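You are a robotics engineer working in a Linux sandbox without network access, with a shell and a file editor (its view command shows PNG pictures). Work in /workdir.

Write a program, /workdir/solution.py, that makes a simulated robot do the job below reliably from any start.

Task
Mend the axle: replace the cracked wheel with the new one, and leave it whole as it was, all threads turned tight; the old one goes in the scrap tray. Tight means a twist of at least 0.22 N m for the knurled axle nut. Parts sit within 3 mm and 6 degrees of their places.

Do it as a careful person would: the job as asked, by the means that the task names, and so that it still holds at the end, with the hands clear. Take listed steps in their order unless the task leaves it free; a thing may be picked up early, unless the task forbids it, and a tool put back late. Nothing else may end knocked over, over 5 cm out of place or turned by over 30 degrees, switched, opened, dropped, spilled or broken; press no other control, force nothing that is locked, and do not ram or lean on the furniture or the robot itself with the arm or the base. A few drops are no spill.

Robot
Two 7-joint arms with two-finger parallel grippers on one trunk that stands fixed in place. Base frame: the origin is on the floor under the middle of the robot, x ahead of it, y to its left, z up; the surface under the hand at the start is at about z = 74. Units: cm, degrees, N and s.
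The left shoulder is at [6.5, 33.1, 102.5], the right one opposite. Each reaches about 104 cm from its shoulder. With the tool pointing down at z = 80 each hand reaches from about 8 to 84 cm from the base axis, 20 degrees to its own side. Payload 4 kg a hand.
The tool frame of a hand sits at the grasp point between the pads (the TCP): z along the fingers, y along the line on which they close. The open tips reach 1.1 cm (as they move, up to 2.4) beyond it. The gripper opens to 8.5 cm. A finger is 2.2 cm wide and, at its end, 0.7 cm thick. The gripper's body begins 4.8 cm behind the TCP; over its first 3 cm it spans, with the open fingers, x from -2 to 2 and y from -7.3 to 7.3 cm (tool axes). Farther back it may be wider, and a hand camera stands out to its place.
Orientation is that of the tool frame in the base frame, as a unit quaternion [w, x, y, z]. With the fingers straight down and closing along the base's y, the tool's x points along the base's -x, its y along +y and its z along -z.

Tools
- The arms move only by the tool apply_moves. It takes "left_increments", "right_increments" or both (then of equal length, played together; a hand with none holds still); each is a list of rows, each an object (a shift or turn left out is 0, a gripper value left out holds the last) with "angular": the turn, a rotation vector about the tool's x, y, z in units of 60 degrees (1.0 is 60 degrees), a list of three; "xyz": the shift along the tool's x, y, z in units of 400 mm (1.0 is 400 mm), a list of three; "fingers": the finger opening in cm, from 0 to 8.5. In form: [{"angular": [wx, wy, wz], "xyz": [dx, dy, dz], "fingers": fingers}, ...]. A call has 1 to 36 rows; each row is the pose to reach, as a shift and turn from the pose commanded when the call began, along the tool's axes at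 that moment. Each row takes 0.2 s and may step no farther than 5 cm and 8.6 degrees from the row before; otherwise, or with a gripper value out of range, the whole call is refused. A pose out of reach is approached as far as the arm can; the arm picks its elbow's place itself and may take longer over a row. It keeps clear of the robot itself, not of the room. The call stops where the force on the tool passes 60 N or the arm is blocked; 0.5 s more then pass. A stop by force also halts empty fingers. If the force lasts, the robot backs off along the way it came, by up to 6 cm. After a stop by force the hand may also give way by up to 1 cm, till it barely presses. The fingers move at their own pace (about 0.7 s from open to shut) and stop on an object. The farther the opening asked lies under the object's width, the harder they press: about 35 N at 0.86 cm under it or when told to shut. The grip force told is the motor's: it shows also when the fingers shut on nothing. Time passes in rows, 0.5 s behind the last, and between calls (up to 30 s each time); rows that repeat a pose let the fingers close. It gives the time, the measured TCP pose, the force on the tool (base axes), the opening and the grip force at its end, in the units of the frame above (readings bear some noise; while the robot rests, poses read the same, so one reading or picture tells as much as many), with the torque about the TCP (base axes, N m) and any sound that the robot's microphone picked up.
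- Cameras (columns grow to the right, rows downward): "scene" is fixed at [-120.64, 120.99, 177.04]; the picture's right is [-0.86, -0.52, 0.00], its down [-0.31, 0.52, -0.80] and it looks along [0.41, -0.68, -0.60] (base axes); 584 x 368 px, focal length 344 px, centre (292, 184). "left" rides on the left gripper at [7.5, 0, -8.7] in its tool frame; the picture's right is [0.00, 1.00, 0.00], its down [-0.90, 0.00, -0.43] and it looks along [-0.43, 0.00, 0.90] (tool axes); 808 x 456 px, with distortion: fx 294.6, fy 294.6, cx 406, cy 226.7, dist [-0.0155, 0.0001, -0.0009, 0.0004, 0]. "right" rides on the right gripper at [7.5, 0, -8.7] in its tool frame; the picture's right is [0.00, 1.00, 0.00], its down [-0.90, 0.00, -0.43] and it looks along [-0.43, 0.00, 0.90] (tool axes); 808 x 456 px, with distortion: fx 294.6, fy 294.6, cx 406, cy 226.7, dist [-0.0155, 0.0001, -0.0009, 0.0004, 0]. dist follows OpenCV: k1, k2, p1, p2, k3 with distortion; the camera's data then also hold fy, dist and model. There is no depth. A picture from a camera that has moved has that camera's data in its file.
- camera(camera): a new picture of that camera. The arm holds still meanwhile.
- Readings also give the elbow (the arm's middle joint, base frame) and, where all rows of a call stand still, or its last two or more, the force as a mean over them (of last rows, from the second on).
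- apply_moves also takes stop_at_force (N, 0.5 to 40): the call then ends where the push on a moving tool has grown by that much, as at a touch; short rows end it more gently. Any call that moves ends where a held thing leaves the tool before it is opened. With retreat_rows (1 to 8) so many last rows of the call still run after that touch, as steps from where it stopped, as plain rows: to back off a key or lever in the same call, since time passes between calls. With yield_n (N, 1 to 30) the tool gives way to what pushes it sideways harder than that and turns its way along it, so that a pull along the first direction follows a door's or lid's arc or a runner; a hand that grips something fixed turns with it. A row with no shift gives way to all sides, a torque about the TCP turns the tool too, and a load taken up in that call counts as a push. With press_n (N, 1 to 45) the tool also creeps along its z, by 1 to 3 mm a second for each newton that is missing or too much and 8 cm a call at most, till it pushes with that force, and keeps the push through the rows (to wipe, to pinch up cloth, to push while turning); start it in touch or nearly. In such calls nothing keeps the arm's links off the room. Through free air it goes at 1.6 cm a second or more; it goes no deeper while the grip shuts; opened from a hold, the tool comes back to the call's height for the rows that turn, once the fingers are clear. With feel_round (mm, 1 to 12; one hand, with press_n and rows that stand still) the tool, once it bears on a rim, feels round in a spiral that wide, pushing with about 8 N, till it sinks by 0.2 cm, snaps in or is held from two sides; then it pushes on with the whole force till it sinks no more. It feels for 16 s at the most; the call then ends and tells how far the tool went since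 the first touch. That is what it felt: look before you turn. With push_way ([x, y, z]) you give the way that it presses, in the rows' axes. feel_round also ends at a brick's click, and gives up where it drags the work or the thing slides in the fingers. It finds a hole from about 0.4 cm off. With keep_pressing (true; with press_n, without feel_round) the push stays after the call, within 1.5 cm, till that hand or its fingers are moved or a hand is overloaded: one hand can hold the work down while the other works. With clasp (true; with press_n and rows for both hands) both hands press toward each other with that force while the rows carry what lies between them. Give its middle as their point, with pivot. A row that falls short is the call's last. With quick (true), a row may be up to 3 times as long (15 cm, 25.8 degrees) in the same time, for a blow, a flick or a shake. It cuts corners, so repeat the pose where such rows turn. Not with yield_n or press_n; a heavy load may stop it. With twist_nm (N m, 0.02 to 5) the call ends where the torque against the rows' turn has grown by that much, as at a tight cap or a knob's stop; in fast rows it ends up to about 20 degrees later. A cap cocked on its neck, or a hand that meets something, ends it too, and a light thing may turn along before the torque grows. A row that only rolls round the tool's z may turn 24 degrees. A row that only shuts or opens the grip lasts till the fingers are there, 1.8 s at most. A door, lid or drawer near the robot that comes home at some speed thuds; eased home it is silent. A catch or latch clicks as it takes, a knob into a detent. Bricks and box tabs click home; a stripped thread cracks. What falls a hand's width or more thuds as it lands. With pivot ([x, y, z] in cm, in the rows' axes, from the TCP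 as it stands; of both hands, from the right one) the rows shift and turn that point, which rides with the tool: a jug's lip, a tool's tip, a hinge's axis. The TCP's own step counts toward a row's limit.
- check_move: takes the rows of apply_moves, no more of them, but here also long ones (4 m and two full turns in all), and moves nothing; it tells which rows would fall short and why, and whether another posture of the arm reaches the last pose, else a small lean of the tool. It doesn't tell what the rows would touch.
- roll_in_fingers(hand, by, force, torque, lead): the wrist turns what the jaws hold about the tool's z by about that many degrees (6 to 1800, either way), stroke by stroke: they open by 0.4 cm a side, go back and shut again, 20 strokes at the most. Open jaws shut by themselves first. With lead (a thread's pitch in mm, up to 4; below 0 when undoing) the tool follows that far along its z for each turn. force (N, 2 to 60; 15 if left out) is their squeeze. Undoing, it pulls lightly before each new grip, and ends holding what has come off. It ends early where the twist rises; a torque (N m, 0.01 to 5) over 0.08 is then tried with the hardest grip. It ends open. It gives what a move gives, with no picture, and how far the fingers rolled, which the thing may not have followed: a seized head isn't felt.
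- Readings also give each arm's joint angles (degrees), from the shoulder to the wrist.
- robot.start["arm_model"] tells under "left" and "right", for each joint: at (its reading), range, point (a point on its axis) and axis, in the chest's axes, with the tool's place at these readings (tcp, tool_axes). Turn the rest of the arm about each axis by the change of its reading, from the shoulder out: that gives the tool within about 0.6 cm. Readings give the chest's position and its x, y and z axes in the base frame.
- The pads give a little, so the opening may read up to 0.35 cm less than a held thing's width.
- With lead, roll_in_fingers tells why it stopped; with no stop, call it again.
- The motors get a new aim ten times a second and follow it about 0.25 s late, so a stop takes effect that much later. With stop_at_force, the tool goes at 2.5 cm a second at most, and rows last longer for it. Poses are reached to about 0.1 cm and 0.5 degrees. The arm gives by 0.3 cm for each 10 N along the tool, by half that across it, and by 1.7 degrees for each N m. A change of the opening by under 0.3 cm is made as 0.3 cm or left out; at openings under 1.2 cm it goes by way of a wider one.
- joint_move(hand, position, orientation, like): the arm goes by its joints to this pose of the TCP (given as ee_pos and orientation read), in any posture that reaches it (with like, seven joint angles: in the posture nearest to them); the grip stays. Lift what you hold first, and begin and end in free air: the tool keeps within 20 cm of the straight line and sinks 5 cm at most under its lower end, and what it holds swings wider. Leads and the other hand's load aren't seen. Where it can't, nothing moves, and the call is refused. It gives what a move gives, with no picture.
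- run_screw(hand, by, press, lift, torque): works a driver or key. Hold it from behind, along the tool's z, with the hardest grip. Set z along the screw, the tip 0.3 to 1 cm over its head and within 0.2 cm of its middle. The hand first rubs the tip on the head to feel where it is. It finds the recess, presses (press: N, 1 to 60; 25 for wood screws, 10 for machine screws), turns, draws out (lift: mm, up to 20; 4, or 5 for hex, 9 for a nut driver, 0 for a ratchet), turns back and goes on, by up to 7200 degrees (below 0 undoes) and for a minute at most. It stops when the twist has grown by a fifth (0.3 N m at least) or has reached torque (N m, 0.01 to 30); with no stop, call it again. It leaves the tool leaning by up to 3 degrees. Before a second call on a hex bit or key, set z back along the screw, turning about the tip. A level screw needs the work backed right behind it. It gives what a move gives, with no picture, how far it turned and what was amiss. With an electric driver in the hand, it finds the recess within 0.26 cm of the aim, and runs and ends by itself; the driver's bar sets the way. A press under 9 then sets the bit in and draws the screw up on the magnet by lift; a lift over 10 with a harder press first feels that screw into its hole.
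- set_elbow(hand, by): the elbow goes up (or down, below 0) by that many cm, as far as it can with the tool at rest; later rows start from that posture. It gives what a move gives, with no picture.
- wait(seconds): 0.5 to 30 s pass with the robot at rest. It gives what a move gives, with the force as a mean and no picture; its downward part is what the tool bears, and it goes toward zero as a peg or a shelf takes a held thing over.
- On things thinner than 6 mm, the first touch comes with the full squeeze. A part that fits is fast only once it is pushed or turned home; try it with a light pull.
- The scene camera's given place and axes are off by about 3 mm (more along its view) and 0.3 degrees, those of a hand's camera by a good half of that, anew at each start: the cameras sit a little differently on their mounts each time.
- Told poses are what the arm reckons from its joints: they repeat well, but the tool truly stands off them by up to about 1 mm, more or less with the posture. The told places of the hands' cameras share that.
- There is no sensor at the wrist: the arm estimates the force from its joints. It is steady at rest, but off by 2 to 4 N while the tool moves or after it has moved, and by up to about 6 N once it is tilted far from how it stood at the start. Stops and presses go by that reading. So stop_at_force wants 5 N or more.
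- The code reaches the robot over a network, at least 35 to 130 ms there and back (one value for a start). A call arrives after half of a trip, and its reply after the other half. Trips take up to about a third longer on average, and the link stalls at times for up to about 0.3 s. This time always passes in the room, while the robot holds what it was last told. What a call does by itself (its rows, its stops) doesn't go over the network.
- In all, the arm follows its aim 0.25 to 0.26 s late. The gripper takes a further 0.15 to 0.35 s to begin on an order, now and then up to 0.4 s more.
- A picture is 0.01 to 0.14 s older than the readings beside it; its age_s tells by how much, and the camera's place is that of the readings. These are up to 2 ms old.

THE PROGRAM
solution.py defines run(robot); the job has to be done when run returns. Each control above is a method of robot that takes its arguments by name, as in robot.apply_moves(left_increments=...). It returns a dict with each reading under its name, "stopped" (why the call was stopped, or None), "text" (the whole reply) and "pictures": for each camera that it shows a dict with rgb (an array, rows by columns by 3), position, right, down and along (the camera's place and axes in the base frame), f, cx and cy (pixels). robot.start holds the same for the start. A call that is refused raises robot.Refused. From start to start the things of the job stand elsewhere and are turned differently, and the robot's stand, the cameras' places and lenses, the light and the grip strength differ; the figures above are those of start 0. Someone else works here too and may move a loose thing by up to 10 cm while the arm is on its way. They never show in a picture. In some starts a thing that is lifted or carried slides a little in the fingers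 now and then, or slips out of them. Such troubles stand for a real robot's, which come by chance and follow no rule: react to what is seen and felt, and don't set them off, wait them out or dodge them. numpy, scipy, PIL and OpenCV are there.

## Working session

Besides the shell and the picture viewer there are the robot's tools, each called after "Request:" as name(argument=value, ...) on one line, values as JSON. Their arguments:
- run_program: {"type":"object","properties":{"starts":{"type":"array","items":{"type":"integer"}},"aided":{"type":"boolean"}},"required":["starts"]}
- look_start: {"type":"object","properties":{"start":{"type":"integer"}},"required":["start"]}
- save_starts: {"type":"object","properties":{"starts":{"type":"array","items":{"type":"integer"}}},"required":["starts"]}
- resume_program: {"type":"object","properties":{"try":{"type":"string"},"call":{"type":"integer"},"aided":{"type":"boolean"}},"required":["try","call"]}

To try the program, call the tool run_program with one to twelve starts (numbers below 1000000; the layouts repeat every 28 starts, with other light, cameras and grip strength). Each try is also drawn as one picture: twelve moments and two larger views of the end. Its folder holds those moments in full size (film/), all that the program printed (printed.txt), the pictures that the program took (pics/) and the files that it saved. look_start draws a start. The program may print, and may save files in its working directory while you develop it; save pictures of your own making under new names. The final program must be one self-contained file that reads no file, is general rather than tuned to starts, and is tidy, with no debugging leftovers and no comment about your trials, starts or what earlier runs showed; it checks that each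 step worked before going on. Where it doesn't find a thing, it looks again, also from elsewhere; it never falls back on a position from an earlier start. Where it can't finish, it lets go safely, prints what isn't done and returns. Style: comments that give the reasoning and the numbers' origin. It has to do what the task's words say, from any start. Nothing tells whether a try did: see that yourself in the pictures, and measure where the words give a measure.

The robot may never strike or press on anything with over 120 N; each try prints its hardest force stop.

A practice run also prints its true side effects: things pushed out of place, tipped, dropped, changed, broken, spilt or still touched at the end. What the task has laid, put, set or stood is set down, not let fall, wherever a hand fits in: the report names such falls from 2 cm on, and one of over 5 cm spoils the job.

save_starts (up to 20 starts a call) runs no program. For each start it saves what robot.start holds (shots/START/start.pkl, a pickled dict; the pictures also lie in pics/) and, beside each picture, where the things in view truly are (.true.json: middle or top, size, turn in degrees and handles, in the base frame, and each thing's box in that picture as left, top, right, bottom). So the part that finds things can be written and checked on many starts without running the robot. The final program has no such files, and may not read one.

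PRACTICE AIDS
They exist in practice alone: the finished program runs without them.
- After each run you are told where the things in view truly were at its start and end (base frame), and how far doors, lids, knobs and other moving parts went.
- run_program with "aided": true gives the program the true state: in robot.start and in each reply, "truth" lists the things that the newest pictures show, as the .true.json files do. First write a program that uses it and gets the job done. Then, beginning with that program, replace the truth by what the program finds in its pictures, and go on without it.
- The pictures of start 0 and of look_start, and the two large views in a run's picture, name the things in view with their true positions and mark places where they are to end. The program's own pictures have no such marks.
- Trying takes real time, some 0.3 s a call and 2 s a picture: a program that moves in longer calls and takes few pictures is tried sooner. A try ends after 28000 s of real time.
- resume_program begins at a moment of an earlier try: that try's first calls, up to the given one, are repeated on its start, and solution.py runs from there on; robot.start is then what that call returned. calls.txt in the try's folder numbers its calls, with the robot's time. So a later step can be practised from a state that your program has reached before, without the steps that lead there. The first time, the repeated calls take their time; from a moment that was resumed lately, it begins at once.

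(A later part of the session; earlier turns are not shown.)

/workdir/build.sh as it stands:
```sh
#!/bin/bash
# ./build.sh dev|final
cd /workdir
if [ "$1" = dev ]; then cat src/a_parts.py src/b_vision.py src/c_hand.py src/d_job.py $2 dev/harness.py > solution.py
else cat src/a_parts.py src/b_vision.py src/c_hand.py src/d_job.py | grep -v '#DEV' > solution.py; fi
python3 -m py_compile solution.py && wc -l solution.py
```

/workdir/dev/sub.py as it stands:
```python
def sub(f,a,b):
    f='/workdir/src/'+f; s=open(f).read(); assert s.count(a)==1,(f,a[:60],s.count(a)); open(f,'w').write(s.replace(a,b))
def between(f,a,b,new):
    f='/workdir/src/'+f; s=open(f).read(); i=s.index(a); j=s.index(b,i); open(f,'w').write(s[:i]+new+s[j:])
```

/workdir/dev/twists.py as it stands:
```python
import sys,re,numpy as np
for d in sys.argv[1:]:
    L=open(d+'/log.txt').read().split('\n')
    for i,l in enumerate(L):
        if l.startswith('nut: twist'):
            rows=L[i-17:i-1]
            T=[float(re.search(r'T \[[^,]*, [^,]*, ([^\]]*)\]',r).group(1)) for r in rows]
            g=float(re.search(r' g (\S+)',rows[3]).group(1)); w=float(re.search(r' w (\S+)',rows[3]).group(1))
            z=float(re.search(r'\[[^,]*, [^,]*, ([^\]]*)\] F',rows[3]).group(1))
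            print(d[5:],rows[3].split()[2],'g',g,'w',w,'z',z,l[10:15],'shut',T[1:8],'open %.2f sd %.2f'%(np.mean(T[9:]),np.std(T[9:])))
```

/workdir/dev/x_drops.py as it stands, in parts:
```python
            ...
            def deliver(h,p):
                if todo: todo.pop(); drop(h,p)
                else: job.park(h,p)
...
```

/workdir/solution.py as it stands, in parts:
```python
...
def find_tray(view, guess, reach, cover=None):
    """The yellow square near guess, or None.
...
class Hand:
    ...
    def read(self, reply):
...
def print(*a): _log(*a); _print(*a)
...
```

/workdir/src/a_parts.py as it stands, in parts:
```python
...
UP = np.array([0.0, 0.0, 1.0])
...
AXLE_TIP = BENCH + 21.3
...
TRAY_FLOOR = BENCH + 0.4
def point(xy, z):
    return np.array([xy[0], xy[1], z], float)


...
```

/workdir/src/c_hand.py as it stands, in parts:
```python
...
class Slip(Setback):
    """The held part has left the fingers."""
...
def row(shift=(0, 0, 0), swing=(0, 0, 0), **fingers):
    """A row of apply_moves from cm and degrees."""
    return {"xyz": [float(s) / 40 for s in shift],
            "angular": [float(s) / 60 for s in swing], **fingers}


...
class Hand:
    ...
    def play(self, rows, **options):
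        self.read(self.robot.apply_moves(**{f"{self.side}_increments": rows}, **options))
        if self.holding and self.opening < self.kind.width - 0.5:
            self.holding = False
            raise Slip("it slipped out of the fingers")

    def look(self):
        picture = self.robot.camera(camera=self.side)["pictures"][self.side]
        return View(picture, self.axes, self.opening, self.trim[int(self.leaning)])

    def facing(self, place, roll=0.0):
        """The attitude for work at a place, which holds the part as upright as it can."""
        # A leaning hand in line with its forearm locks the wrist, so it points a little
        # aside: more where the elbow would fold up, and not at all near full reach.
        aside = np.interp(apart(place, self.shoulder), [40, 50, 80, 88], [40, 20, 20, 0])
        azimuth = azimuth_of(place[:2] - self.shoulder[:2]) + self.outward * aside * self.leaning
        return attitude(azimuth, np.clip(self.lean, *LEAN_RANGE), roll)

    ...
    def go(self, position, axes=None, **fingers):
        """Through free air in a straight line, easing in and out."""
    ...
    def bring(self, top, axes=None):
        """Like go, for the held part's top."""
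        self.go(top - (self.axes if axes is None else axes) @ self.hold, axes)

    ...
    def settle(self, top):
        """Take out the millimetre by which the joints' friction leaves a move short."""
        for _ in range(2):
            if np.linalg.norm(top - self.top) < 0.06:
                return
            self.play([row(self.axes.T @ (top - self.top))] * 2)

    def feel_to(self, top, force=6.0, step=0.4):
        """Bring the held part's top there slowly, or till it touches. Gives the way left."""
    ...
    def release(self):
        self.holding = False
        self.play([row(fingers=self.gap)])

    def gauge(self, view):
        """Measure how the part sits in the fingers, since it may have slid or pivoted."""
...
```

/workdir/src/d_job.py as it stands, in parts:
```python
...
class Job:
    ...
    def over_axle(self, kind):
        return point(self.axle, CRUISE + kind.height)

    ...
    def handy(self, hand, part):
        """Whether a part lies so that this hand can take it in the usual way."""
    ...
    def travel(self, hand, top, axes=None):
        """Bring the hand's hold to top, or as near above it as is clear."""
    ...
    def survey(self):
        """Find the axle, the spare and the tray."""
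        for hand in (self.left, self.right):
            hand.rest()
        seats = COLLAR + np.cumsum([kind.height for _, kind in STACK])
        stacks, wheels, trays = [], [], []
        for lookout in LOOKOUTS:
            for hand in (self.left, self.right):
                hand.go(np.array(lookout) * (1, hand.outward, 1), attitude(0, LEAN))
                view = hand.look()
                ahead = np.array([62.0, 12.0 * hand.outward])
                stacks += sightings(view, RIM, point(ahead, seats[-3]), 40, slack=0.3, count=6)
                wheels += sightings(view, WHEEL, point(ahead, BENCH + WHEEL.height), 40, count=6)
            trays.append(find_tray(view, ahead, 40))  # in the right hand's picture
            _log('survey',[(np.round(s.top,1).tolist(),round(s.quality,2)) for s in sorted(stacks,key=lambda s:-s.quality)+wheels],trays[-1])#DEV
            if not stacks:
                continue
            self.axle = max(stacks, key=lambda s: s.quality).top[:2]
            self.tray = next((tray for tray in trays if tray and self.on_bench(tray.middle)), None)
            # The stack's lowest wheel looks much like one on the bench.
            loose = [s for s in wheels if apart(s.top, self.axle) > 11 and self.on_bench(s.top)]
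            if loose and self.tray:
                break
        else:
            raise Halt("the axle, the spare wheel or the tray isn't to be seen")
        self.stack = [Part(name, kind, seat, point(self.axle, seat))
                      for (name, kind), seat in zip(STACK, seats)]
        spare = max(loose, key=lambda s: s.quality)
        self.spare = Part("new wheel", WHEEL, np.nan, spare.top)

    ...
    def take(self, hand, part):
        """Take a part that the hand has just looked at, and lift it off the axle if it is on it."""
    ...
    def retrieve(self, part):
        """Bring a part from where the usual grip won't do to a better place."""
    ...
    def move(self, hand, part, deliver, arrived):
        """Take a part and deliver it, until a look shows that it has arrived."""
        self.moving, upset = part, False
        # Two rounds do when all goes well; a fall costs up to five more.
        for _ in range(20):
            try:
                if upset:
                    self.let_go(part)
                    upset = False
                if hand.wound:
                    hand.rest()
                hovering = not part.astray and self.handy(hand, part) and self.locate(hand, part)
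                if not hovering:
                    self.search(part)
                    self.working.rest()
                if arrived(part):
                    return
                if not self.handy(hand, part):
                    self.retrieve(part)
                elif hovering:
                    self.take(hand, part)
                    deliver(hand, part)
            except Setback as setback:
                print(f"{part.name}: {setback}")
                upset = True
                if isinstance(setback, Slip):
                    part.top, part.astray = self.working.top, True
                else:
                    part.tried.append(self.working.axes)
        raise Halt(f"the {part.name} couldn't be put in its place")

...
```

```bash
cd /workdir && cat > /tmp/e4.py <<'EOF'
import sys; sys.path.insert(0,'dev')
from sub import sub
sub('d_job.py','''        self.moving, upset = part, False
''','''        self.moving, upset, fallen = part, False, False
''')
sub('d_job.py','''                if arrived(part):
                    return
                if not self.handy(hand, part):
                    self.retrieve(part)
                elif hovering:
                    self.take(hand, part)
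                    deliver(hand, part)
''','''                handy = self.handy(hand, part)
                # What has come to its final place by a fall is taken up and set down properly.
                if arrived(part) and not (fallen and handy and deliver != self.park):
                    return
                if not handy:
                    self.retrieve(part)
                elif hovering:
                    self.take(hand, part)
                    deliver(hand, part)
                    fallen = False
''')
sub('d_job.py','''                    part.top, part.astray = self.working.top, True
''','''                    part.top, part.astray, fallen = self.working.top, True, True
''')
EOF
python3 /tmp/e4.py; cat dev/x_drops.py
cat > dev/x_final_drops.py <<'EOF'

# ---- experiment: let parts fall onto their final places once each
_done=set()
_set_down=Job.set_down
def _sd(self,hand,part,floor):
    if floor==TRAY_FLOOR and 'tray' not in _done:
        _done.add('tray')
        hand.go(hand.position+2.5*UP)
        hand.play([row(fingers=hand.gap)]); hand.holding=False
        hand.play([row()]*3)
        raise Slip('forced over the tray')
    _set_down(self,hand,part,floor)
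Job.set_down=_sd
_thread_on=Job.thread_on
def _to(self,hand,part):
    if part.name in ('new wheel','upper spacer','washer') and part.name not in _done:
        _done.add(part.name)
        above=point(self.axle,AXLE_TIP+part.kind.height+0.6)
        self.travel(hand,self.over_axle(part.kind)); hand.gauge(hand.look())
        hand.bring(above,hand.facing(self.axle)); hand.settle(above)
        hand.feel_to(above-(3.6 if part.kind.lean else 1.0)*UP)
        hand.release()
        raise Slip('forced on the axle')
    _thread_on(self,hand,part)
Job.thread_on=_to
EOF
./build.sh dev dev/x_final_drops.py
```

```text
# ---- experiment: let parts fall on purpose, to exercise the recovery
PLAN=(1,3,3,3)
def run(robot):
    job=Job(robot); job.survey(); job.calibrate()
    rng=np.random.default_rng(int(abs(job.spare.top[0]*1000+job.spare.top[1]*77))%100000)
    hand=job.nearest_hand(job.axle)
    def drop(hand,part):
        place=job.free_place(hand,part); over=job.over_axle(part.kind)
        job.travel(hand,over)
        u=rng.random(); tilt=rng.uniform(0,10)*rng.choice([-1,1])
        if u<0.15:
            mode='tip'; hand.bring(over+np.append(rng.normal(0,0.3,2),0),hand.axes@turn('y',tilt*0.5))
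            hand.holding=False; hand.release()
        else:
            if u<0.8:
                mode='path'; a=over.copy(); b=point(place,over[2]); j=rng.integers(0,4)
                if rng.random()<0.5: a,b=b,a; j=rng.integers(1,6)
            else:
                mode='vert'; a=point(place,over[2]); b=point(place,BENCH+part.kind.height+4); j=rng.integers(0,4)
            hand.bring(a,hand.facing(a)@turn('y',tilt))
            sh=hand.axes.T@(b-hand.top); n=12; t=np.arange(1,n+1)/n
            hand.holding=False
            hand.play([row(sh*s,**({'fingers':hand.gap+1} if i>=j else {})) for i,s in enumerate(t*t*(3-2*t)) if i<j+6])
        print('DROP',part.name,mode,hand.top.round(1))
        hand.holding=True; hand.shut()
    try:
      for part,N in zip(job.stack[:2:-1],PLAN):
        for k in range(N):
            todo=[1]
            def deliver(h,p):
                if todo: todo.pop(); drop(h,p)
                else: job.park(h,p)
            job.move(hand,part,deliver,lambda p: not todo and job.parked(p))
            print('  recovered',robot.n)
            if robot.n>750: return
        job.move(hand,part,job.park,job.parked)
    except Halt as e: print('HALT',e)
1586 solution.py
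```

Request:
run_program(starts=[171,172,173,174], aided=true)

```text
start 171: the program ran to its end; ended at 743 s after 333 calls; force stops 0; side effects: none; picture: runs/042_start171/film.png
truly, at the start (base frame, cm): wheel middle [65.0, -8.0, 77.8], turned -90.0 degrees; wheel middle [60.0, 12.8, 76.2], turned -179.0 degrees; wheel middle [65.0, -8.0, 91.0], turned -90.0 degrees; brass axle washer middle [65.0, -8.0, 93.4], turned -90.0 degrees; knurled axle nut middle [65.0, -8.0, 94.5], turned -90.0 degrees; cracked wheel middle [65.0, -8.0, 84.4], turned -90.0 degrees; scrap tray top [72.8, -38.8, 74.4], turned -104.0 degrees
truly, at the end (base frame, cm): wheel middle [65.0, -8.0, 77.8], turned -90.0 degrees; wheel middle [65.0, -8.0, 84.4], turned 167.0 degrees; axle spacer middle [65.0, -7.9, 87.7], turned -94.0 degrees; wheel middle [65.0, -8.0, 90.9], turned -92.0 degrees; cracked wheel middle [72.9, -38.7, 76.6], turned -118.0 degrees; scrap tray top [72.8, -38.8, 74.4], turned -104.0 degrees; blue clutch puck middle [60.5, 45.3, 75.9], turned -180.0 degrees; blue clutch puck middle [60.5, 40.5, 75.9], turned -180.0 degrees
middle wheel: forced over the tray
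new wheel: forced on the axle
upper spacer: forced on the axle
washer: forced on the axle
nut: twist 0.43 N m
The axle is mended.
calls 333 real 347

start 172: the program ran to its end; ended at 726 s after 321 calls; force stops 0; side effects: none; picture: runs/042_start172/film.png
truly, at the start (base frame, cm): wheel middle [60.0, 7.0, 77.8], turned -90.0 degrees; wheel middle [47.9, 26.7, 76.2], turned 66.0 degrees; wheel middle [60.0, 7.0, 91.0], turned -90.0 degrees; brass axle washer middle [60.0, 7.0, 93.4], turned -90.0 degrees; knurled axle nut middle [60.0, 7.0, 94.5], turned -90.0 degrees; cracked wheel middle [60.0, 7.0, 84.4], turned -90.0 degrees; scrap tray top [65.3, -27.3, 74.4], turned -115.0 degrees
truly, at the end (base frame, cm): wheel middle [60.0, 7.0, 77.8], turned -90.0 degrees; wheel middle [60.0, 7.1, 84.4], turned 28.0 degrees; wheel middle [60.0, 7.0, 90.9], turned -91.0 degrees; brass axle washer middle [60.0, 6.9, 93.4], turned -88.0 degrees; knurled axle nut middle [60.0, 7.0, 94.4], turned -159.0 degrees; cracked wheel middle [65.4, -27.2, 76.6], turned -115.0 degrees; scrap tray top [65.3, -27.3, 74.4], turned -115.0 degrees; blue clutch puck middle [55.5, 55.5, 75.9], turned -180.0 degrees; blue clutch puck middle [55.5, 60.3, 75.9], turned -180.0 degrees; red clutch puck middle [55.5, 65.1, 75.9], turned -180.0 degrees; blue clutch puck middle [55.5, 69.9, 75.9], turned -180.0 degrees; red clutch puck middle [55.5, 74.7, 75.9], turned -180.0 degrees; knurled clutch nut middle [66.0, 68.0, 74.8], turned -90.0 degrees; red clutch puck middle [55.5, 79.5, 75.9], turned -180.0 degrees
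middle wheel: forced over the tray
new wheel: forced on the axle
upper spacer: forced on the axle
washer: forced on the axle
nut: twist 0.54 N m
The axle is mended.
calls 321 real 339

start 173: the program ran to its end; ended at 734 s after 327 calls; force stops 0; side effects: none; picture: runs/042_start173/film.png
truly, at the start (base frame, cm): wheel middle [60.0, 7.0, 77.8], turned -90.0 degrees; wheel middle [58.9, 31.5, 76.2], turned -142.0 degrees; wheel middle [60.0, 7.0, 91.0], turned -90.0 degrees; brass axle washer middle [60.0, 7.0, 93.4], turned -90.0 degrees; knurled axle nut middle [60.0, 7.0, 94.5], turned -90.0 degrees; cracked wheel middle [60.0, 7.0, 84.4], turned -90.0 degrees; scrap tray top [82.3, -16.7, 74.4], turned -125.0 degrees
truly, at the end (base frame, cm): wheel middle [60.0, 7.0, 77.8], turned -90.0 degrees; axle spacer middle [60.0, 7.0, 81.1], turned -90.0 degrees; wheel middle [60.0, 6.9, 84.4], turned -169.0 degrees; wheel middle [60.0, 7.0, 90.9], turned -91.0 degrees; brass axle washer middle [60.1, 6.9, 93.4], turned -89.0 degrees; knurled axle nut middle [60.0, 7.0, 94.4], turned -163.0 degrees; cracked wheel middle [82.5, -16.6, 76.6], turned -112.0 degrees; blue clutch puck middle [55.5, 55.5, 75.9], turned -180.0 degrees; blue clutch puck middle [55.5, 60.3, 75.9], turned -180.0 degrees; red clutch puck middle [55.5, 65.1, 75.9], turned -180.0 degrees; blue clutch puck middle [55.5, 69.9, 75.9], turned -180.0 degrees; red clutch puck middle [55.5, 74.7, 75.9], turned -180.0 degrees; knurled clutch nut middle [66.0, 68.0, 74.8], turned -90.0 degrees; red clutch puck middle [55.5, 79.5, 75.9], turned -180.0 degrees
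truly, parts that move: thumb throttle slides from 0 (shut) to 15 (open) mm: -0 at the start, -0 to -0 on the way, -0 at the end
middle wheel: forced over the tray
new wheel: forced on the axle
upper spacer: forced on the axle
washer: forced on the axle
nut: twist 0.44 N m
The axle is mended.
calls 327 real 351

start 174: the program ran to its end; ended at 763 s after 357 calls; force stops 0; side effects: none; picture: runs/042_start174/film.png
truly, at the start (base frame, cm): wheel middle [60.0, -3.0, 77.8], turned -90.0 degrees; wheel middle [62.5, 29.1, 76.2], turned 174.0 degrees; wheel middle [60.0, -3.0, 91.0], turned -90.0 degrees; brass axle washer middle [60.0, -3.0, 93.4], turned -90.0 degrees; knurled axle nut middle [60.0, -3.0, 94.5], turned -90.0 degrees; cracked wheel middle [60.0, -3.0, 84.4], turned -90.0 degrees; scrap tray top [68.5, -34.2, 74.4], turned -99.0 degrees
truly, at the end (base frame, cm): wheel middle [60.0, -3.0, 77.8], turned -90.0 degrees; wheel middle [60.0, -3.0, 84.4], turned 146.0 degrees; axle spacer middle [60.1, -3.0, 87.7], turned -104.0 degrees; wheel middle [60.0, -3.0, 90.9], turned -92.0 degrees; cracked wheel middle [68.7, -34.3, 76.6], turned -123.0 degrees; scrap tray top [68.5, -34.2, 74.4], turned -99.0 degrees; blue clutch puck middle [55.5, 50.3, 75.9], turned -180.0 degrees; red clutch puck middle [55.5, 55.1, 75.9], turned -180.0 degrees; blue clutch puck middle [55.5, 45.5, 75.9], turned -180.0 degrees; blue clutch puck middle [55.5, 59.9, 75.9], turned -180.0 degrees; red clutch puck middle [55.5, 64.7, 75.9], turned -180.0 degrees; red clutch puck middle [55.5, 69.5, 75.9], turned -180.0 degrees; knurled clutch nut middle [66.0, 58.0, 74.8], turned -90.0 degrees; stepped steel collar middle [66.0, 69.0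, 74.9], turned -90.0 degrees
middle wheel: forced over the tray
new wheel: forced on the axle
upper spacer: forced on the axle
washer: forced on the axle
nut: twist 0.24 N m
nut: twist 0.40 N m
The axle is mended.
calls 357 real 364
```

```bash
cd /workdir && python3 dev/twists.py runs/042_start174; grep -B22 -m1 "^nut: twist" runs/042_start174/log.txt | sed -E 's/@@.*(nut \[[^|]*).*/@@ \1/' | cut -c1-170; ./build.sh final; python3 -m pyflakes solution.py 2>&1 | head; awk 'length>110' solution.py | wc -l; grep -n -i "start\b\|trial\|run \|earlier\|_log\|DEV" solution.py
```

```text
042_start174 r g 32.2 w 3.6 z 96.39  0.24 shut [0.35, 0.32, 0.32, 0.32, 0.17, 0.4, 0.47] open 0.09 sd 0.06
042_start174 r g 31.6 w 3.6 z 96.36  0.40 shut [0.38, 0.39, 0.29, 0.26, 0.25, 0.43, 0.53] open 0.01 sd 0.04
  #310 t696 r n18  [59.98, -2.91, 96.48] F [-0.3, -0.1, -2.6] T [-0.14, -0.08, 0.05] w 4.52 g 0.0 J [19, 48, -24, 50, 18, 83, 101]  @@ nut [60.0, -3.0, 94.5] t0 
  #311 t701 r n18  [59.98, -2.91, 96.42] F [0.5, -1.9, 1.0] T [-0.08, 0.13, 0.58] w 3.56 g 31.3 J [38, 47, 22, 51, -16, 83, -100]  @@ nut [60.0, -3.0, 94.4] t0 
  #312 t706 r n18  [60.0, -2.95, 96.41] F [0.1, -0.3, -0.6] T [-0.17, -0.23, 0.1] w 4.6 g 0.1 J [19, 48, -24, 50, 17, 83, 101]  @@ nut [60.0, -3.0, 94.4] t0 
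  #313 t711 r n18  [59.97, -2.9, 96.32] F [0.3, -1.4, -0.4] T [-0.11, -0.04, 0.34] w 3.52 g 30.2 J [38, 47, 23, 51, -16, 83, -99]  @@ nut [60.0, -3.0, 94.4] t0 
  #314 t714 r n10  [59.97, -2.93, 96.34] F [-0.2, 0.4, -1.1] T [-0.24, -0.11, 0.03] w 4.56 g 0.2 J [29, 46, 0, 51, 0, 82, 0]  @@ nut [60.0, -3.0, 94.4] t0 
  #315 t716 r n1  [59.99, -2.97, 96.4] F [1.3, -1.0, -0.3] T [-0.21, 0.07, 0.05] w 3.56 g 32.1 J [29, 46, 0, 51, 0, 82, 0]  @@ nut [60.0, -3.0, 94.4] t0 
  #316 t716 r n1  [59.99, -2.97, 96.4] F [0.7, -0.4, -0.6] T [-0.53, -0.12, 0.35] w 3.56 g 31.5 J [29, 46, 0, 51, 0, 82, -1]  @@ nut [60.0, -3.0, 94.4] t0 
  #317 t717 r n1  [60.01, -2.97, 96.39] F [0.5, -0.5, -1.0] T [-0.3, -0.22, 0.32] w 3.6 g 32.0 J [29, 46, 0, 51, 0, 82, -4]  @@ nut [60.0, -3.0, 94.4] t0 
  #318 t718 r n1  [60.01, -2.97, 96.39] F [0.2, 0.4, -0.6] T [-0.29, -0.17, 0.32] w 3.6 g 32.2 J [29, 46, 1, 51, 0, 82, -7]  @@ nut [60.0, -3.0, 94.4] t0 
  #319 t719 r n1  [60.02, -2.97, 96.39] F [1.3, -0.1, -1.8] T [-0.17, 0.03, 0.32] w 3.56 g 31.6 J [29, 46, 2, 51, -1, 82, -9]  @@ nut [60.0, -3.0, 94.4] t0 
  #320 t720 r n1  [60.05, -2.95, 96.4] F [1.8, -0.3, -1.7] T [-0.08, -0.04, 0.17] w 3.56 g 31.9 J [30, 46, 2, 51, -1, 82, -13]  @@ nut [60.0, -3.0, 94.4] t0 
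  #321 t720 r n1  [60.06, -2.95, 96.4] F [-0.2, -2.1, -0.9] T [-0.03, -0.21, 0.4] w 3.52 g 31.4 J [30, 46, 3, 51, -2, 82, -15]  @@ nut [60.0, -3.0, 94.4] t0 
  #322 t721 r n1  [60.02, -2.96, 96.4] F [-0.3, -3.6, -1.3] T [0.16, -0.3, 0.47] w 3.56 g 31.8 J [30, 46, 3, 51, -2, 82, -18]  @@ nut [60.0, -3.0, 94.4] t0 
  #323 t722 r n1  [60.0, -2.85, 96.4] F [-1.5, -0.6, -1.5] T [0.08, -0.43, 0.1] w 5.2 g 0.2 J [30, 46, 4, 51, -2, 82, -19]  @@ nut [60.0, -3.0, 94.4] t0 
  #324 t723 r n1  [60.0, -2.89, 96.39] F [-2.0, 0.5, -2.0] T [-0.2, -0.45, -0.01] w 5.2 g 0.1 J [31, 46, 4, 51, -3, 82, -21]  @@ nut [60.0, -3.0, 94.4] t0 
  #325 t724 r n1  [60.01, -2.89, 96.37] F [-1.7, -0.2, -1.4] T [-0.18, -0.39, 0.01] w 5.2 g 0.0 J [31, 46, 5, 51, -3, 82, -24]  @@ nut [60.0, -3.0, 94.4] t0 
  #326 t725 r n1  [59.96, -2.95, 96.3] F [-0.5, 0.4, -0.2] T [-0.22, -0.23, 0.08] w 5.16 g 0.1 J [31, 46, 5, 51, -4, 82, -27]  @@ nut [60.0, -3.0, 94.4] t0 
  #327 t725 r n1  [59.97, -2.96, 96.34] F [0.4, -0.5, -1.0] T [-0.18, -0.06, 0.11] w 5.2 g 0.1 J [31, 46, 6, 51, -4, 82, -29]  @@ nut [60.0, -3.0, 94.4] t0 
  #328 t726 r n1  [59.98, -2.89, 96.36] F [-0.2, 0.0, -1.5] T [-0.24, -0.18, 0.17] w 5.2 g 0.0 J [31, 46, 7, 51, -5, 82, -32]  @@ nut [60.0, -3.0, 94.4] t0 
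  #329 t727 r n1  [59.98, -2.94, 96.34] F [-0.1, 0.2, -2.2] T [-0.2, -0.13, 0.16] w 5.2 g 0.0 J [32, 46, 7, 51, -5, 82, -35]  @@ nut [60.0, -3.0, 94.4] t0 
  #330 t728 r n1  [59.99, -2.94, 96.33] F [-1.5, -0.5, -0.4] T [-0.07, -0.32, 0.11] w 5.2 g 0.0 J [32, 46, 8, 51, -6, 82, -38]  @@ nut [60.0, -3.0, 94.4] t0 
  #331 t729 r n5  [59.98, -2.9, 96.34] F [0.9, 0.0, -1.1] T [-0.22, -0.13, 0.06] w 5.16 g 0.0 J [28, 46, 0, 51, 0, 82, 0]  @@ nut [60.0, -3.0, 94.4] t0 
nut: twist 0.24 N m
1503 solution.py
python3.13: No module named pyflakes
0
233:    Edges count by how well they run along the ring, so straight edges and texture
359:        def arc(radius, depth, start):
360:            angles = np.radians(np.linspace(start, start + 90, 5))
364:        arcs = [arc(radius, depth, start) for radius, depth, _ in kind.rings[:2]
365:                for start in (-45, 45, 135, 225)]
374:        """A quick measure: how many edges round these places run all ways."""
568:        self.read(robot.start)
1327:        """Slide the held part down the axle onto its seat, or the nut onto the thread's start."""
1435:        """Screw the nut down from the thread's start and turn it tight."""
```

```bash
cd /workdir && cat > /tmp/e5.py <<'EOF'
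import sys; sys.path.insert(0,'dev')
from sub import sub
sub('d_job.py','''            trays.append(find_tray(view, ahead, 40))  # in the right hand's picture
''','''                # This side's view covers the job's bench and leaves out the rack beyond it.
                if hand is self.right:
                    trays.append(find_tray(view, ahead, 40))
''')
EOF
python3 /tmp/e5.py && ./build.sh final && python3 - <<'EOF'
import ast,re
s=open('/workdir/solution.py').read(); t=ast.parse(s)
names=set()
for n in ast.walk(t):
    if isinstance(n,(ast.FunctionDef,ast.ClassDef)): names.add(n.name)
    if isinstance(n,ast.Name) and isinstance(n.ctx,ast.Store): names.add(n.id)
    if isinstance(n,ast.Attribute) and isinstance(n.ctx,ast.Store): names.add(n.attr)
    if isinstance(n,ast.alias): names.add(n.asname or n.name)
loads=[n.id for n in ast.walk(t) if isinstance(n,ast.Name) and isinstance(n.ctx,ast.Load)]+[n.attr for n in ast.walk(t) if isinstance(n,ast.Attribute) and isinstance(n.ctx,ast.Load)]
print('unused',sorted(n for n in names if n not in loads))
print('truth' in s, 'open(' in s, max(map(len,s.split('\n'))))
EOF
grep -n "#" solution.py | sed -E 's/^([0-9]+):.*# /\1 /' | cut -c1-125 | head -130
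```

```text
1505 solution.py
unused ['_', '__init__', 'run']
False False 108
22 The robot, from its description.
25 in the tool frame
26 midway between the fingers and the picture's top
28 finger tips beyond the TCP at openings of 3 to 4 cm
29 front edge of the gripper's body, tool x and z
31 From the joints' places in the arm's model: TCP to wrist, and shoulder to wrist
32 with the elbow a little short of either stop.
36 The shaft stands 9 cm above the middle wheel's hub and would meet the palm of
37 an upright hand. At this lean it passes the palm by 1 cm, the camera rides 4 cm
38 above its tip, and the camera looks straight down the bore of what is held.
40 Beyond these leans the camera or the box opposite to it comes within 3 cm of the bench.
48 of the cylinder that the fingers take
50 how far the finger tips reach down from its top
51 of the hand that takes it
52 edges seen from above: radius, depth under the top, polarity
53 its upper side from the axis out: outer radius, depth under the top
65 Polarity -1 or +1: darker or brighter outward. Bare metal mirrors the room and
66 may be either, which is 0. A wheel shows its teal rim and the hub's steel ring.
69 a wheel whose hub is hidden
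71 From straight above, the dark floor of its bore shows better than the bore's mouth.
75 The nut's underside has a low boss, which bears on the washer.
79 The axle: the lowest wheel rests on a collar, and the tight nut ends flush with the tip.
85 M10
86 how far the nut rises before it comes free
87 from the task
91 Finger tips and what they hold travel at this height, just over the axle.
127 ---------------------------------------------------------------- seeing
187 Each ray, as shares of its length, against the slab that the fingers fill.
211 Crossed with a skew direction, which no part's axis is likely to hit.
225 Grain gives slopes of 1 to 2 levels a pixel, a dim edge about 10.
238 One cell to a pixel, but no more cells than about 500 across.
288 Green and blue carry the rim's contrast to the tyre and the dish.
299 Neighbouring points err together, so each counts as a 1.5 pixel measurement.
303 Chamfers make an edge uncertain by 0.7 mm, which from close by is over a pixel.
307 The geometric mean stays low where only one of the rings matches something.
321 the shaft hides a part of the hub
322 These steps move the rings by 2 or 3 pixels, which the fit can make up.
325 The rest of the stack matches a spacer's rings up to 0.58 and the nut's up to 0.67.
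326 The bare hub and the thread draw the same rings as the washer, so its colour has to tell.
351 Ribs and hubs lie wholly in teal. Against the bench's grey, a worn wheel
352 has a fifth more green than red.
355 The blur makes up for the steps of the attitudes, which matter more for a large part.
358 Runs of points round its middle: along its axis, toward the eye, and across.
393 Roots of the arcs' matches favour an outline that shows all round.
395 Seen edge-on, the rings fit any straight edge, and the wall has to tell.
425 With several views or a large part, a climb to the best match tells its height too.
430 Its top is taken to be the end that shows best.
442 On the plain upper face this stays under 5 levels; the line gives 20 or more.
456 The share is 0.45 or more for the washer, and under 0.2 for steel in any light.
465 teal is about 0.5 when sound and 0.15 when worn; grey is 0.3 and 0.7.
482 In shade and in glare the tray keeps over 70 levels; in warm light the floor has 30.
494 The yellow must make up half of what shows of the square, and some 10 cm2 at least.
501 ---------------------------------------------------------------- moving
503 of the left TCP, out of the other arm's way
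504 elbow up and wrist straight
542 finger tip
543 finger
544 knuckle
545 palm
546 camera, and the box opposite
547 wrist
548 module on the wrist
562 The camera's true place less its told one, in tool axes: upright, and leaning.
565 its joints may be near their stops
573 at which the part is upright
574 where it has touched too early on its way down
575 passes the part by 8 mm a side
577 its top, in tool axes
610 A leaning hand in line with its forearm locks the wrist, so it points a little
611 aside: more where the elbow would fold up, and not at all near full reach.
630 a loose nut may sit on the axle's tip
644 The eased path peaks at 1.5 times its mean speed; a row may be 5 cm and 8.6 degrees.
660 A move by the joints may sink 5 cm on its way.
673 Out there the joints have more room to unwind.
702 The force reading wanders by some newtons on the way: a real touch repeats.
710 Faster than 65 degrees a second, the whole arm swings to help the wrist.
727 Only a wheel is large enough to tell its distance and tilt well.
732 Of those that look alike, the likelier has moved less, and down rather than aside.
741 ---------------------------------------------------------------- the job
743 Places of the left TCP for a wide view, mirrored for the right one.
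745 the wrist rolls this far to either side before the elbow has to swing
746 over the bench, this clears a wheel that someone may have moved there
747 the finger tips then bear on either side of the washer's hole
748 from the stack's foot to where an upright hand clears the wheels
755 height of its top when it sits on the axle
756 where it was last seen or left
757 out of its top
758 it may be anywhere near top
759 attitudes that failed since it was last held
793 ------------------------------------------------------------ the bench
818 The bench ends 42 cm before the axle and 55 cm to its right; a rack with other
819 rings begins 48 cm to its left.
883 A leaning hand has its wrist 19 cm nearer to the shoulder than an upright one, so
884 the upright parts go close by. Neither arm should reach far across the trunk.
892 Fingers need 5 cm beside a part, the hand's body 13 cm beside the stack.
901 ------------------------------------------------------------ getting about
915 The shortest turn might lead the wrist round the back, where it has a stop.
932 The picture is so wide that a target near its border is seen 42 degrees from aside.
947 Any place near the one aimed at does for a picture.
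952 ------------------------------------------------------------ finding things
967 This side's view covers the job's bench and leaves out the rack beyond it.
974 The stack's lowest wheel looks much like one on the bench.
1023 From straight above it looks like the hub that it stands on.
1055 Chance edges reach 0.7, which is enough only just where the part was left.
1070 A wide bore can hang askew on the thread, with the part's edge at any height.
1085 Seen nearly edge-on, rings fit any straight edge.
1095 Most things come to lie flat, so that is believed where it fits nearly as well.
1109 A wheel leans little; a part on its side shows its rings to one of two oblique looks.
1117 Where small rings are dim or partly hidden, the outline in all three views has to do.
1119 Chance edges reach 0.12, and the shaft's shoulder 0.21.
1135 A good match gets a second chance.
1164 ------------------------------------------------------------ handling parts
1182 The washer is 5 mm thin: too wide is the hub under it, too narrow is above it.
1200 Aiming 2 mm low makes sure of the touch.
1202 An early touch at a second place only means that the part has slid down in the fingers.
1207 Half a turn takes two steps; after the first the part lies on its side.
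1218 A spacer or a washer has no top; a wheel is taken by the end that shows.
1221 The pads' corners ride over a flat washer, and a wheel's rim is in the hand's way.
1227 The pads square up a part that is a little askew between them.
1255 A flat part follows best when it is pulled by its leading side.
1270 8 N is just clear of the force reading's error.
1306 Sideways first and then ahead, since the leaflet stands behind the axle.
1309 Just over the rim, the tray shows all round the wheel. Where it doesn't, the hand
1310 draws back and up to see more of the bench.
1370 Two rounds do when all goes well; a fall costs up to five more.
1383 What has come to its final place by a fall is taken up and set down properly.
1401 ------------------------------------------------------------ the nut
1408 Its height is known to a millimetre only, so the pulls begin one stroke late.
1422 After a fast turn the pads have already relaxed, so this takes short nudges, over the
1423 18 degrees in which the twist swells and fades. One reading is off by 0.1 N m, so the
```

```bash
cd /workdir && sed -i '1i\\' src/b_vision.py && ./build.sh final && sed -n 122,131p solution.py && cp solution.py old/final_v1.py && md5sum solution.py
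```

```text
1506 solution.py


def azimuth_of(vector):
    return float(np.degrees(np.arctan2(vector[1], vector[0])))


# ---------------------------------------------------------------- seeing


@dataclass
a0fe02886c90ff95e320ec040181f465  solution.py
```

Request:
run_program(starts=[1000,1001,1002,1003,1004,1005,1006,1007,1008,1009,1010,1011], aided=false)

```text
start 1000: the program ran to its end; ended at 619 s after 258 calls; force stops 0; side effects: none; picture: runs/043_start1000/film.png
truly, at the start (base frame, cm): wheel middle [60.0, -3.0, 77.8], turned -90.0 degrees; wheel middle [65.4, 33.2, 76.2], turned -119.0 degrees; wheel middle [60.0, -3.0, 91.0], turned -90.0 degrees; brass axle washer middle [60.0, -3.0, 93.4], turned -90.0 degrees; knurled axle nut middle [60.0, -3.0, 94.5], turned -90.0 degrees; cracked wheel middle [60.0, -3.0, 84.4], turned -90.0 degrees; scrap tray top [83.4, -27.1, 74.4], turned -95.0 degrees
truly, at the end (base frame, cm): wheel middle [60.0, -3.0, 77.8], turned -90.0 degrees; wheel middle [60.0, -2.9, 84.4], turned -154.0 degrees; wheel middle [60.0, -3.0, 90.9], turned -92.0 degrees; cracked wheel middle [83.4, -27.2, 76.6], turned -115.0 degrees; scrap tray top [83.4, -27.1, 74.4], turned -95.0 degrees; blue clutch puck middle [55.5, 50.3, 75.9], turned -180.0 degrees; red clutch puck middle [55.5, 55.1, 75.9], turned -180.0 degrees; blue clutch puck middle [55.5, 45.5, 75.9], turned -180.0 degrees; blue clutch puck middle [55.5, 59.9, 75.9], turned -180.0 degrees; red clutch puck middle [55.5, 64.7, 75.9], turned -180.0 degrees; red clutch puck middle [55.5, 69.5, 75.9], turned -180.0 degrees; knurled clutch nut middle [66.0, 58.0, 74.8], turned -90.0 degrees; stepped steel collar middle [66.0, 69.0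, 74.9], turned -90.0 degrees
nut: twist 0.45 N m
The axle is mended.

start 1001: the program ran to its end; ended at 675 s after 280 calls; force stops 0; side effects: none; picture: runs/043_start1001/film.png
truly, at the start (base frame, cm): wheel middle [60.0, -13.0, 77.8], turned -90.0 degrees; wheel middle [66.9, 21.0, 76.2], turned 173.0 degrees; wheel middle [60.0, -13.0, 91.0], turned -90.0 degrees; brass axle washer middle [60.0, -13.0, 93.4], turned -90.0 degrees; knurled axle nut middle [60.0, -13.0, 94.5], turned -90.0 degrees; cracked wheel middle [60.0, -13.0, 84.4], turned -90.0 degrees; scrap tray top [64.1, -32.9, 74.4], turned -91.0 degrees
truly, at the end (base frame, cm): wheel middle [60.0, -13.0, 77.8], turned -90.0 degrees; wheel middle [60.0, -13.0, 84.4], turned 144.0 degrees; wheel middle [60.0, -13.0, 90.9], turned -91.0 degrees; knurled axle nut middle [60.0, -13.0, 94.4], turned -161.0 degrees; cracked wheel middle [64.1, -33.0, 76.6], turned -109.0 degrees; scrap tray top [64.1, -32.9, 74.4], turned -91.0 degrees; blue clutch puck middle [55.5, 49.9, 75.9], turned -180.0 degrees; red clutch puck middle [55.5, 54.7, 75.9], turned -180.0 degrees; red clutch puck middle [55.5, 59.5, 75.9], turned -180.0 degrees; blue clutch puck middle [55.5, 40.3, 75.9], turned -180.0 degrees; knurled clutch nut middle [66.0, 48.0, 74.8], turned -90.0 degrees; stepped steel collar middle [66.0, 59.0, 74.9], turned -90.0 degrees; scrap tray middle [64.1, -32.9, 75.4], turned -91.0 degrees
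new wheel: the fingers missed it
nut: twist 0.46 N m
The axle is mended.

start 1002: the program ran to its end; ended at 597 s after 252 calls; force stops 0; side effects: none; picture: runs/043_start1002/film.png
truly, at the start (base frame, cm): wheel middle [65.0, 2.0, 77.8], turned -90.0 degrees; wheel middle [64.5, 26.8, 76.2], turned 20.0 degrees; wheel middle [65.0, 2.0, 91.0], turned -90.0 degrees; brass axle washer middle [65.0, 2.0, 93.4], turned -90.0 degrees; knurled axle nut middle [65.0, 2.0, 94.5], turned -90.0 degrees; cracked wheel middle [65.0, 2.0, 84.4], turned -90.0 degrees; scrap tray top [69.1, -28.0, 74.4], turned -64.0 degrees
truly, at the end (base frame, cm): wheel middle [65.0, 2.0, 77.8], turned -90.0 degrees; wheel middle [65.0, 2.0, 84.4], turned -2.0 degrees; wheel middle [65.0, 2.0, 90.9], turned -91.0 degrees; brass axle washer middle [65.1, 2.0, 93.4], turned -91.0 degrees; knurled axle nut middle [65.0, 2.0, 94.4], turned -159.0 degrees; cracked wheel middle [69.3, -28.1, 76.6], turned -116.0 degrees; scrap tray top [69.1, -28.0, 74.4], turned -64.0 degrees; blue clutch puck middle [60.5, 50.5, 75.9], turned -180.0 degrees; blue clutch puck middle [60.5, 55.3, 75.9], turned -180.0 degrees; red clutch puck middle [60.5, 60.1, 75.9], turned -180.0 degrees; blue clutch puck middle [60.5, 64.9, 75.9], turned -180.0 degrees; red clutch puck middle [60.5, 69.7, 75.9], turned -180.0 degrees; red clutch puck middle [60.5, 74.5, 75.9], turned -180.0 degrees; knurled clutch nut middle [71.0, 63.0, 74.8], turned -90.0 degrees
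nut: twist 0.35 N m
The axle is mended.

start 1003: the program ran to its end; ended at 633 s after 272 calls; force stops 0; side effects: none; picture: runs/043_start1003/film.png
truly, at the start (base frame, cm): wheel middle [60.0, 2.0, 77.8], turned -90.0 degrees; wheel middle [61.3, 25.9, 76.2], turned 63.0 degrees; wheel middle [60.0, 2.0, 91.0], turned -90.0 degrees; brass axle washer middle [60.0, 2.0, 93.4], turned -90.0 degrees; knurled axle nut middle [60.0, 2.0, 94.5], turned -90.0 degrees; cracked wheel middle [60.0, 2.0, 84.4], turned -90.0 degrees; scrap tray top [64.3, -27.2, 74.4], turned -85.0 degrees
truly, at the end (base frame, cm): wheel middle [60.0, 2.0, 77.8], turned -90.0 degrees; wheel middle [60.0, 2.0, 84.4], turned 39.0 degrees; wheel middle [59.9, 2.0, 90.9], turned -91.0 degrees; brass axle washer middle [60.0, 2.0, 93.4], turned -92.0 degrees; knurled axle nut middle [60.0, 2.0, 94.4], turned -165.0 degrees; cracked wheel middle [64.5, -27.2, 76.6], turned -117.0 degrees; scrap tray top [64.3, -27.2, 74.4], turned -85.0 degrees; blue clutch puck middle [55.5, 50.5, 75.9], turned -180.0 degrees; blue clutch puck middle [55.5, 55.3, 75.9], turned -180.0 degrees; red clutch puck middle [55.5, 60.1, 75.9], turned -180.0 degrees; blue clutch puck middle [55.5, 64.9, 75.9], turned -180.0 degrees; red clutch puck middle [55.5, 69.7, 75.9], turned -180.0 degrees; red clutch puck middle [55.5, 74.5, 75.9], turned -180.0 degrees; knurled clutch nut middle [66.0, 63.0, 74.8], turned -90.0 degrees
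nut: twist 0.27 N m
nut: twist 0.44 N m
The axle is mended.

start 1004: the program ran to its end; ended at 611 s after 250 calls; force stops 0; side effects: none; picture: runs/043_start1004/film.png
truly, at the start (base frame, cm): wheel middle [70.0, 27.0, 77.8], turned -90.0 degrees; wheel middle [60.3, 45.2, 76.2], turned 117.0 degrees; wheel middle [70.0, 27.0, 91.0], turned -90.0 degrees; brass axle washer middle [70.0, 27.0, 93.4], turned -90.0 degrees; knurled axle nut middle [70.0, 27.0, 94.5], turned -90.0 degrees; cracked wheel middle [70.0, 27.0, 84.4], turned -90.0 degrees; scrap tray top [91.1, -0.9, 74.4], turned -99.0 degrees
truly, at the end (base frame, cm): wheel middle [70.0, 27.0, 77.8], turned -90.0 degrees; wheel middle [69.9, 27.0, 84.4], turned 98.0 degrees; wheel middle [70.0, 27.0, 90.9], turned -91.0 degrees; brass axle washer middle [70.1, 27.0, 93.4], turned -91.0 degrees; knurled axle nut middle [70.0, 27.0, 94.4], turned -165.0 degrees; cracked wheel middle [91.4, -0.5, 76.6], turned -111.0 degrees
nut: twist 0.38 N m
The axle is mended.

start 1005: the program ran to its end; ended at 595 s after 242 calls; force stops 0; side effects: none; picture: runs/043_start1005/film.png
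truly, at the start (base frame, cm): wheel middle [65.0, 2.0, 77.8], turned -90.0 degrees; wheel middle [76.5, 25.7, 76.2], turned 71.0 degrees; wheel middle [65.0, 2.0, 91.0], turned -90.0 degrees; brass axle washer middle [65.0, 2.0, 93.4], turned -90.0 degrees; knurled axle nut middle [65.0, 2.0, 94.5], turned -90.0 degrees; cracked wheel middle [65.0, 2.0, 84.4], turned -90.0 degrees; scrap tray top [71.5, -20.4, 74.4], turned -114.0 degrees
truly, at the end (base frame, cm): wheel middle [65.0, 2.0, 77.8], turned -90.0 degrees; wheel middle [65.0, 2.1, 84.4], turned 48.0 degrees; wheel middle [65.0, 2.1, 90.9], turned -92.0 degrees; brass axle washer middle [65.0, 2.0, 93.4], turned -91.0 degrees; knurled axle nut middle [65.0, 2.0, 94.4], turned -151.0 degrees; cracked wheel middle [71.8, -20.4, 76.6], turned -110.0 degrees; scrap tray top [71.5, -20.4, 74.4], turned -114.0 degrees; blue clutch puck middle [60.5, 50.5, 75.9], turned -180.0 degrees; blue clutch puck middle [60.5, 55.3, 75.9], turned -180.0 degrees; red clutch puck middle [60.5, 60.1, 75.9], turned -180.0 degrees; blue clutch puck middle [60.5, 64.9, 75.9], turned -180.0 degrees; red clutch puck middle [60.5, 69.7, 75.9], turned -180.0 degrees; red clutch puck middle [60.5, 74.5, 75.9], turned -180.0 degrees; knurled clutch nut middle [71.0, 63.0, 74.8], turned -90.0 degrees
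nut: twist 0.71 N m
The axle is mended.

start 1006: the program ran to its end; ended at 615 s after 252 calls; force stops 0; side effects: none; picture: runs/043_start1006/film.png
truly, at the start (base frame, cm): wheel middle [60.0, -3.0, 77.8], turned -90.0 degrees; wheel middle [63.8, 33.2, 76.2], turned -102.0 degrees; wheel middle [60.0, -3.0, 91.0], turned -90.0 degrees; brass axle washer middle [60.0, -3.0, 93.4], turned -90.0 degrees; knurled axle nut middle [60.0, -3.0, 94.5], turned -90.0 degrees; cracked wheel middle [60.0, -3.0, 84.4], turned -90.0 degrees; scrap tray top [74.7, -30.2, 74.4], turned -85.0 degrees
truly, at the end (base frame, cm): wheel middle [60.0, -3.0, 77.8], turned -90.0 degrees; wheel middle [60.0, -3.0, 84.4], turned -138.0 degrees; wheel middle [60.0, -3.0, 90.9], turned -92.0 degrees; knurled axle nut middle [60.0, -3.0, 94.4], turned -162.0 degrees; cracked wheel middle [74.7, -30.3, 76.6], turned -116.0 degrees; scrap tray top [74.7, -30.2, 74.4], turned -85.0 degrees; blue clutch puck middle [55.5, 50.3, 75.9], turned -180.0 degrees; blue clutch puck middle [55.5, 45.5, 75.9], turned -180.0 degrees
nut: twist 0.47 N m
The axle is mended.

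start 1007: the program ran to its end; ended at 633 s after 265 calls; force stops 0; side effects: none; picture: runs/043_start1007/film.png
truly, at the start (base frame, cm): wheel middle [60.0, 2.0, 77.8], turned -90.0 degrees; wheel middle [59.8, 20.1, 76.2], turned -9.0 degrees; wheel middle [60.0, 2.0, 91.0], turned -90.0 degrees; brass axle washer middle [60.0, 2.0, 93.4], turned -90.0 degrees; knurled axle nut middle [60.0, 2.0, 94.5], turned -90.0 degrees; cracked wheel middle [60.0, 2.0, 84.4], turned -90.0 degrees; scrap tray top [74.1, -30.9, 74.4], turned -98.0 degrees
truly, at the end (base frame, cm): wheel middle [60.0, 2.0, 77.8], turned -90.0 degrees; wheel middle [60.0, 2.0, 84.4], turned -25.0 degrees; wheel middle [60.0, 2.0, 90.9], turned -92.0 degrees; brass axle washer middle [60.1, 2.0, 93.4], turned -90.0 degrees; knurled axle nut middle [60.0, 2.0, 94.4], turned -167.0 degrees; cracked wheel middle [74.3, -30.6, 76.6], turned -119.0 degrees; scrap tray top [74.1, -30.9, 74.4], turned -98.0 degrees; blue clutch puck middle [55.5, 50.5, 75.9], turned -180.0 degrees; blue clutch puck middle [55.5, 55.3, 75.9], turned -180.0 degrees; red clutch puck middle [55.5, 60.1, 75.9], turned -180.0 degrees; blue clutch puck middle [55.5, 64.9, 75.9], turned -180.0 degrees; red clutch puck middle [55.5, 69.7, 75.9], turned -180.0 degrees; red clutch puck middle [55.5, 74.5, 75.9], turned -180.0 degrees; knurled clutch nut middle [66.0, 63.0, 74.8], turned -90.0 degrees
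middle wheel: it slipped out of the fingers
nut: twist 0.45 N m
The axle is mended.

start 1008: the program ran to its end; ended at 657 s after 273 calls; force stops 0; side effects: none; picture: runs/043_start1008/film.png
truly, at the start (base frame, cm): wheel middle [60.0, 17.0, 77.8], turned -90.0 degrees; wheel middle [50.6, 36.4, 76.2], turned 62.0 degrees; wheel middle [60.0, 17.0, 91.0], turned -90.0 degrees; brass axle washer middle [60.0, 17.0, 93.4], turned -90.0 degrees; knurled axle nut middle [60.0, 17.0, 94.5], turned -90.0 degrees; cracked wheel middle [60.0, 17.0, 84.4], turned -90.0 degrees; scrap tray top [81.0, -13.6, 74.4], turned -117.0 degrees
truly, at the end (base frame, cm): wheel middle [60.0, 17.0, 77.8], turned -90.0 degrees; wheel middle [60.0, 17.0, 84.4], turned 28.0 degrees; wheel middle [60.0, 17.0, 90.9], turned -92.0 degrees; brass axle washer middle [60.0, 17.0, 93.4], turned -91.0 degrees; knurled axle nut middle [60.0, 17.0, 94.4], turned 162.0 degrees; cracked wheel middle [81.2, -13.5, 76.6], turned -118.0 degrees; scrap tray top [81.0, -13.6, 74.4], turned -117.0 degrees; blue clutch puck middle [55.5, 65.5, 75.9], turned -180.0 degrees; blue clutch puck middle [55.5, 70.3, 75.9], turned -180.0 degrees; red clutch puck middle [55.5, 75.1, 75.9], turned -180.0 degrees; blue clutch puck middle [55.5, 79.9, 75.9], turned -180.0 degrees
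nut: it slipped out of the fingers
nut: twist 0.59 N m
The axle is mended.

start 1009: the program ran to its end; ended at 629 s after 274 calls; force stops 0; side effects: none; picture: runs/043_start1009/film.png
truly, at the start (base frame, cm): wheel middle [65.0, 12.0, 77.8], turned -90.0 degrees; wheel middle [60.7, 36.9, 76.2], turned -16.0 degrees; wheel middle [65.0, 12.0, 91.0], turned -90.0 degrees; brass axle washer middle [65.0, 12.0, 93.4], turned -90.0 degrees; knurled axle nut middle [65.0, 12.0, 94.5], turned -90.0 degrees; cracked wheel middle [65.0, 12.0, 84.4], turned -90.0 degrees; scrap tray top [67.5, -23.0, 74.4], turned -100.0 degrees
truly, at the end (base frame, cm): wheel middle [65.0, 12.0, 77.8], turned -90.0 degrees; wheel middle [65.0, 11.9, 84.4], turned -41.0 degrees; wheel middle [65.0, 12.0, 90.9], turned -92.0 degrees; brass axle washer middle [65.1, 12.0, 93.4], turned -93.0 degrees; knurled axle nut middle [65.0, 12.0, 94.4], turned -154.0 degrees; cracked wheel middle [67.8, -23.0, 76.6], turned -118.0 degrees; scrap tray top [67.5, -23.0, 74.4], turned -100.0 degrees; blue clutch puck middle [60.5, 60.5, 75.9], turned -180.0 degrees; blue clutch puck middle [60.5, 65.3, 75.9], turned -180.0 degrees; red clutch puck middle [60.5, 70.1, 75.9], turned -180.0 degrees; blue clutch puck middle [60.5, 74.9, 75.9], turned -180.0 degrees
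nut: it slipped out of the fingers
nut: twist 0.40 N m
The axle is mended.

start 1010: the program ran to its end; ended at 742 s after 308 calls; force stops 0; side effects: none; picture: runs/043_start1010/film.png
truly, at the start (base frame, cm): wheel middle [65.0, -8.0, 77.8], turned -90.0 degrees; wheel middle [68.9, 26.0, 76.2], turned 75.0 degrees; wheel middle [65.0, -8.0, 91.0], turned -90.0 degrees; brass axle washer middle [65.0, -8.0, 93.4], turned -90.0 degrees; knurled axle nut middle [65.0, -8.0, 94.5], turned -90.0 degrees; cracked wheel middle [65.0, -8.0, 84.4], turned -90.0 degrees; scrap tray top [88.5, -27.6, 74.4], turned -92.0 degrees
truly, at the end (base frame, cm): wheel middle [65.0, -8.0, 77.8], turned -90.0 degrees; wheel middle [65.0, -8.0, 84.4], turned 45.0 degrees; axle spacer middle [65.0, -7.9, 87.7], turned -92.0 degrees; wheel middle [65.0, -8.0, 90.9], turned -98.0 degrees; knurled axle nut middle [65.0, -8.0, 94.4], turned -73.0 degrees; cracked wheel middle [88.4, -27.8, 76.6], turned -104.0 degrees; scrap tray top [88.5, -27.6, 74.4], turned -92.0 degrees; blue clutch puck middle [60.5, 45.3, 75.9], turned -180.0 degrees; blue clutch puck middle [60.5, 40.5, 75.9], turned -180.0 degrees
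nut: it slipped out of the fingers
top wheel: it slipped out of the fingers
nut: twist 0.52 N m
The axle is mended.

start 1011: the program ran to its end; ended at 697 s after 288 calls; force stops 0; side effects: none; picture: runs/043_start1011/film.png
truly, at the start (base frame, cm): wheel middle [65.0, -8.0, 77.8], turned -90.0 degrees; wheel middle [60.0, 12.8, 76.2], turned -179.0 degrees; wheel middle [65.0, -8.0, 91.0], turned -90.0 degrees; brass axle washer middle [65.0, -8.0, 93.4], turned -90.0 degrees; knurled axle nut middle [65.0, -8.0, 94.5], turned -90.0 degrees; cracked wheel middle [65.0, -8.0, 84.4], turned -90.0 degrees; scrap tray top [72.8, -38.8, 74.4], turned -104.0 degrees
truly, at the end (base frame, cm): wheel middle [65.0, -8.0, 77.8], turned -90.0 degrees; wheel middle [65.0, -7.9, 84.4], turned 165.0 degrees; axle spacer middle [65.1, -8.0, 87.7], turned -2.0 degrees; wheel middle [65.0, -7.9, 90.9], turned -96.0 degrees; cracked wheel middle [72.9, -38.7, 76.6], turned -117.0 degrees; scrap tray top [72.8, -38.8, 74.4], turned -104.0 degrees; blue clutch puck middle [60.5, 45.3, 75.9], turned -180.0 degrees; blue clutch puck middle [60.5, 40.5, 75.9], turned -180.0 degrees
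upper spacer: it slipped out of the fingers
nut: twist 0.34 N m
The axle is mended.
```

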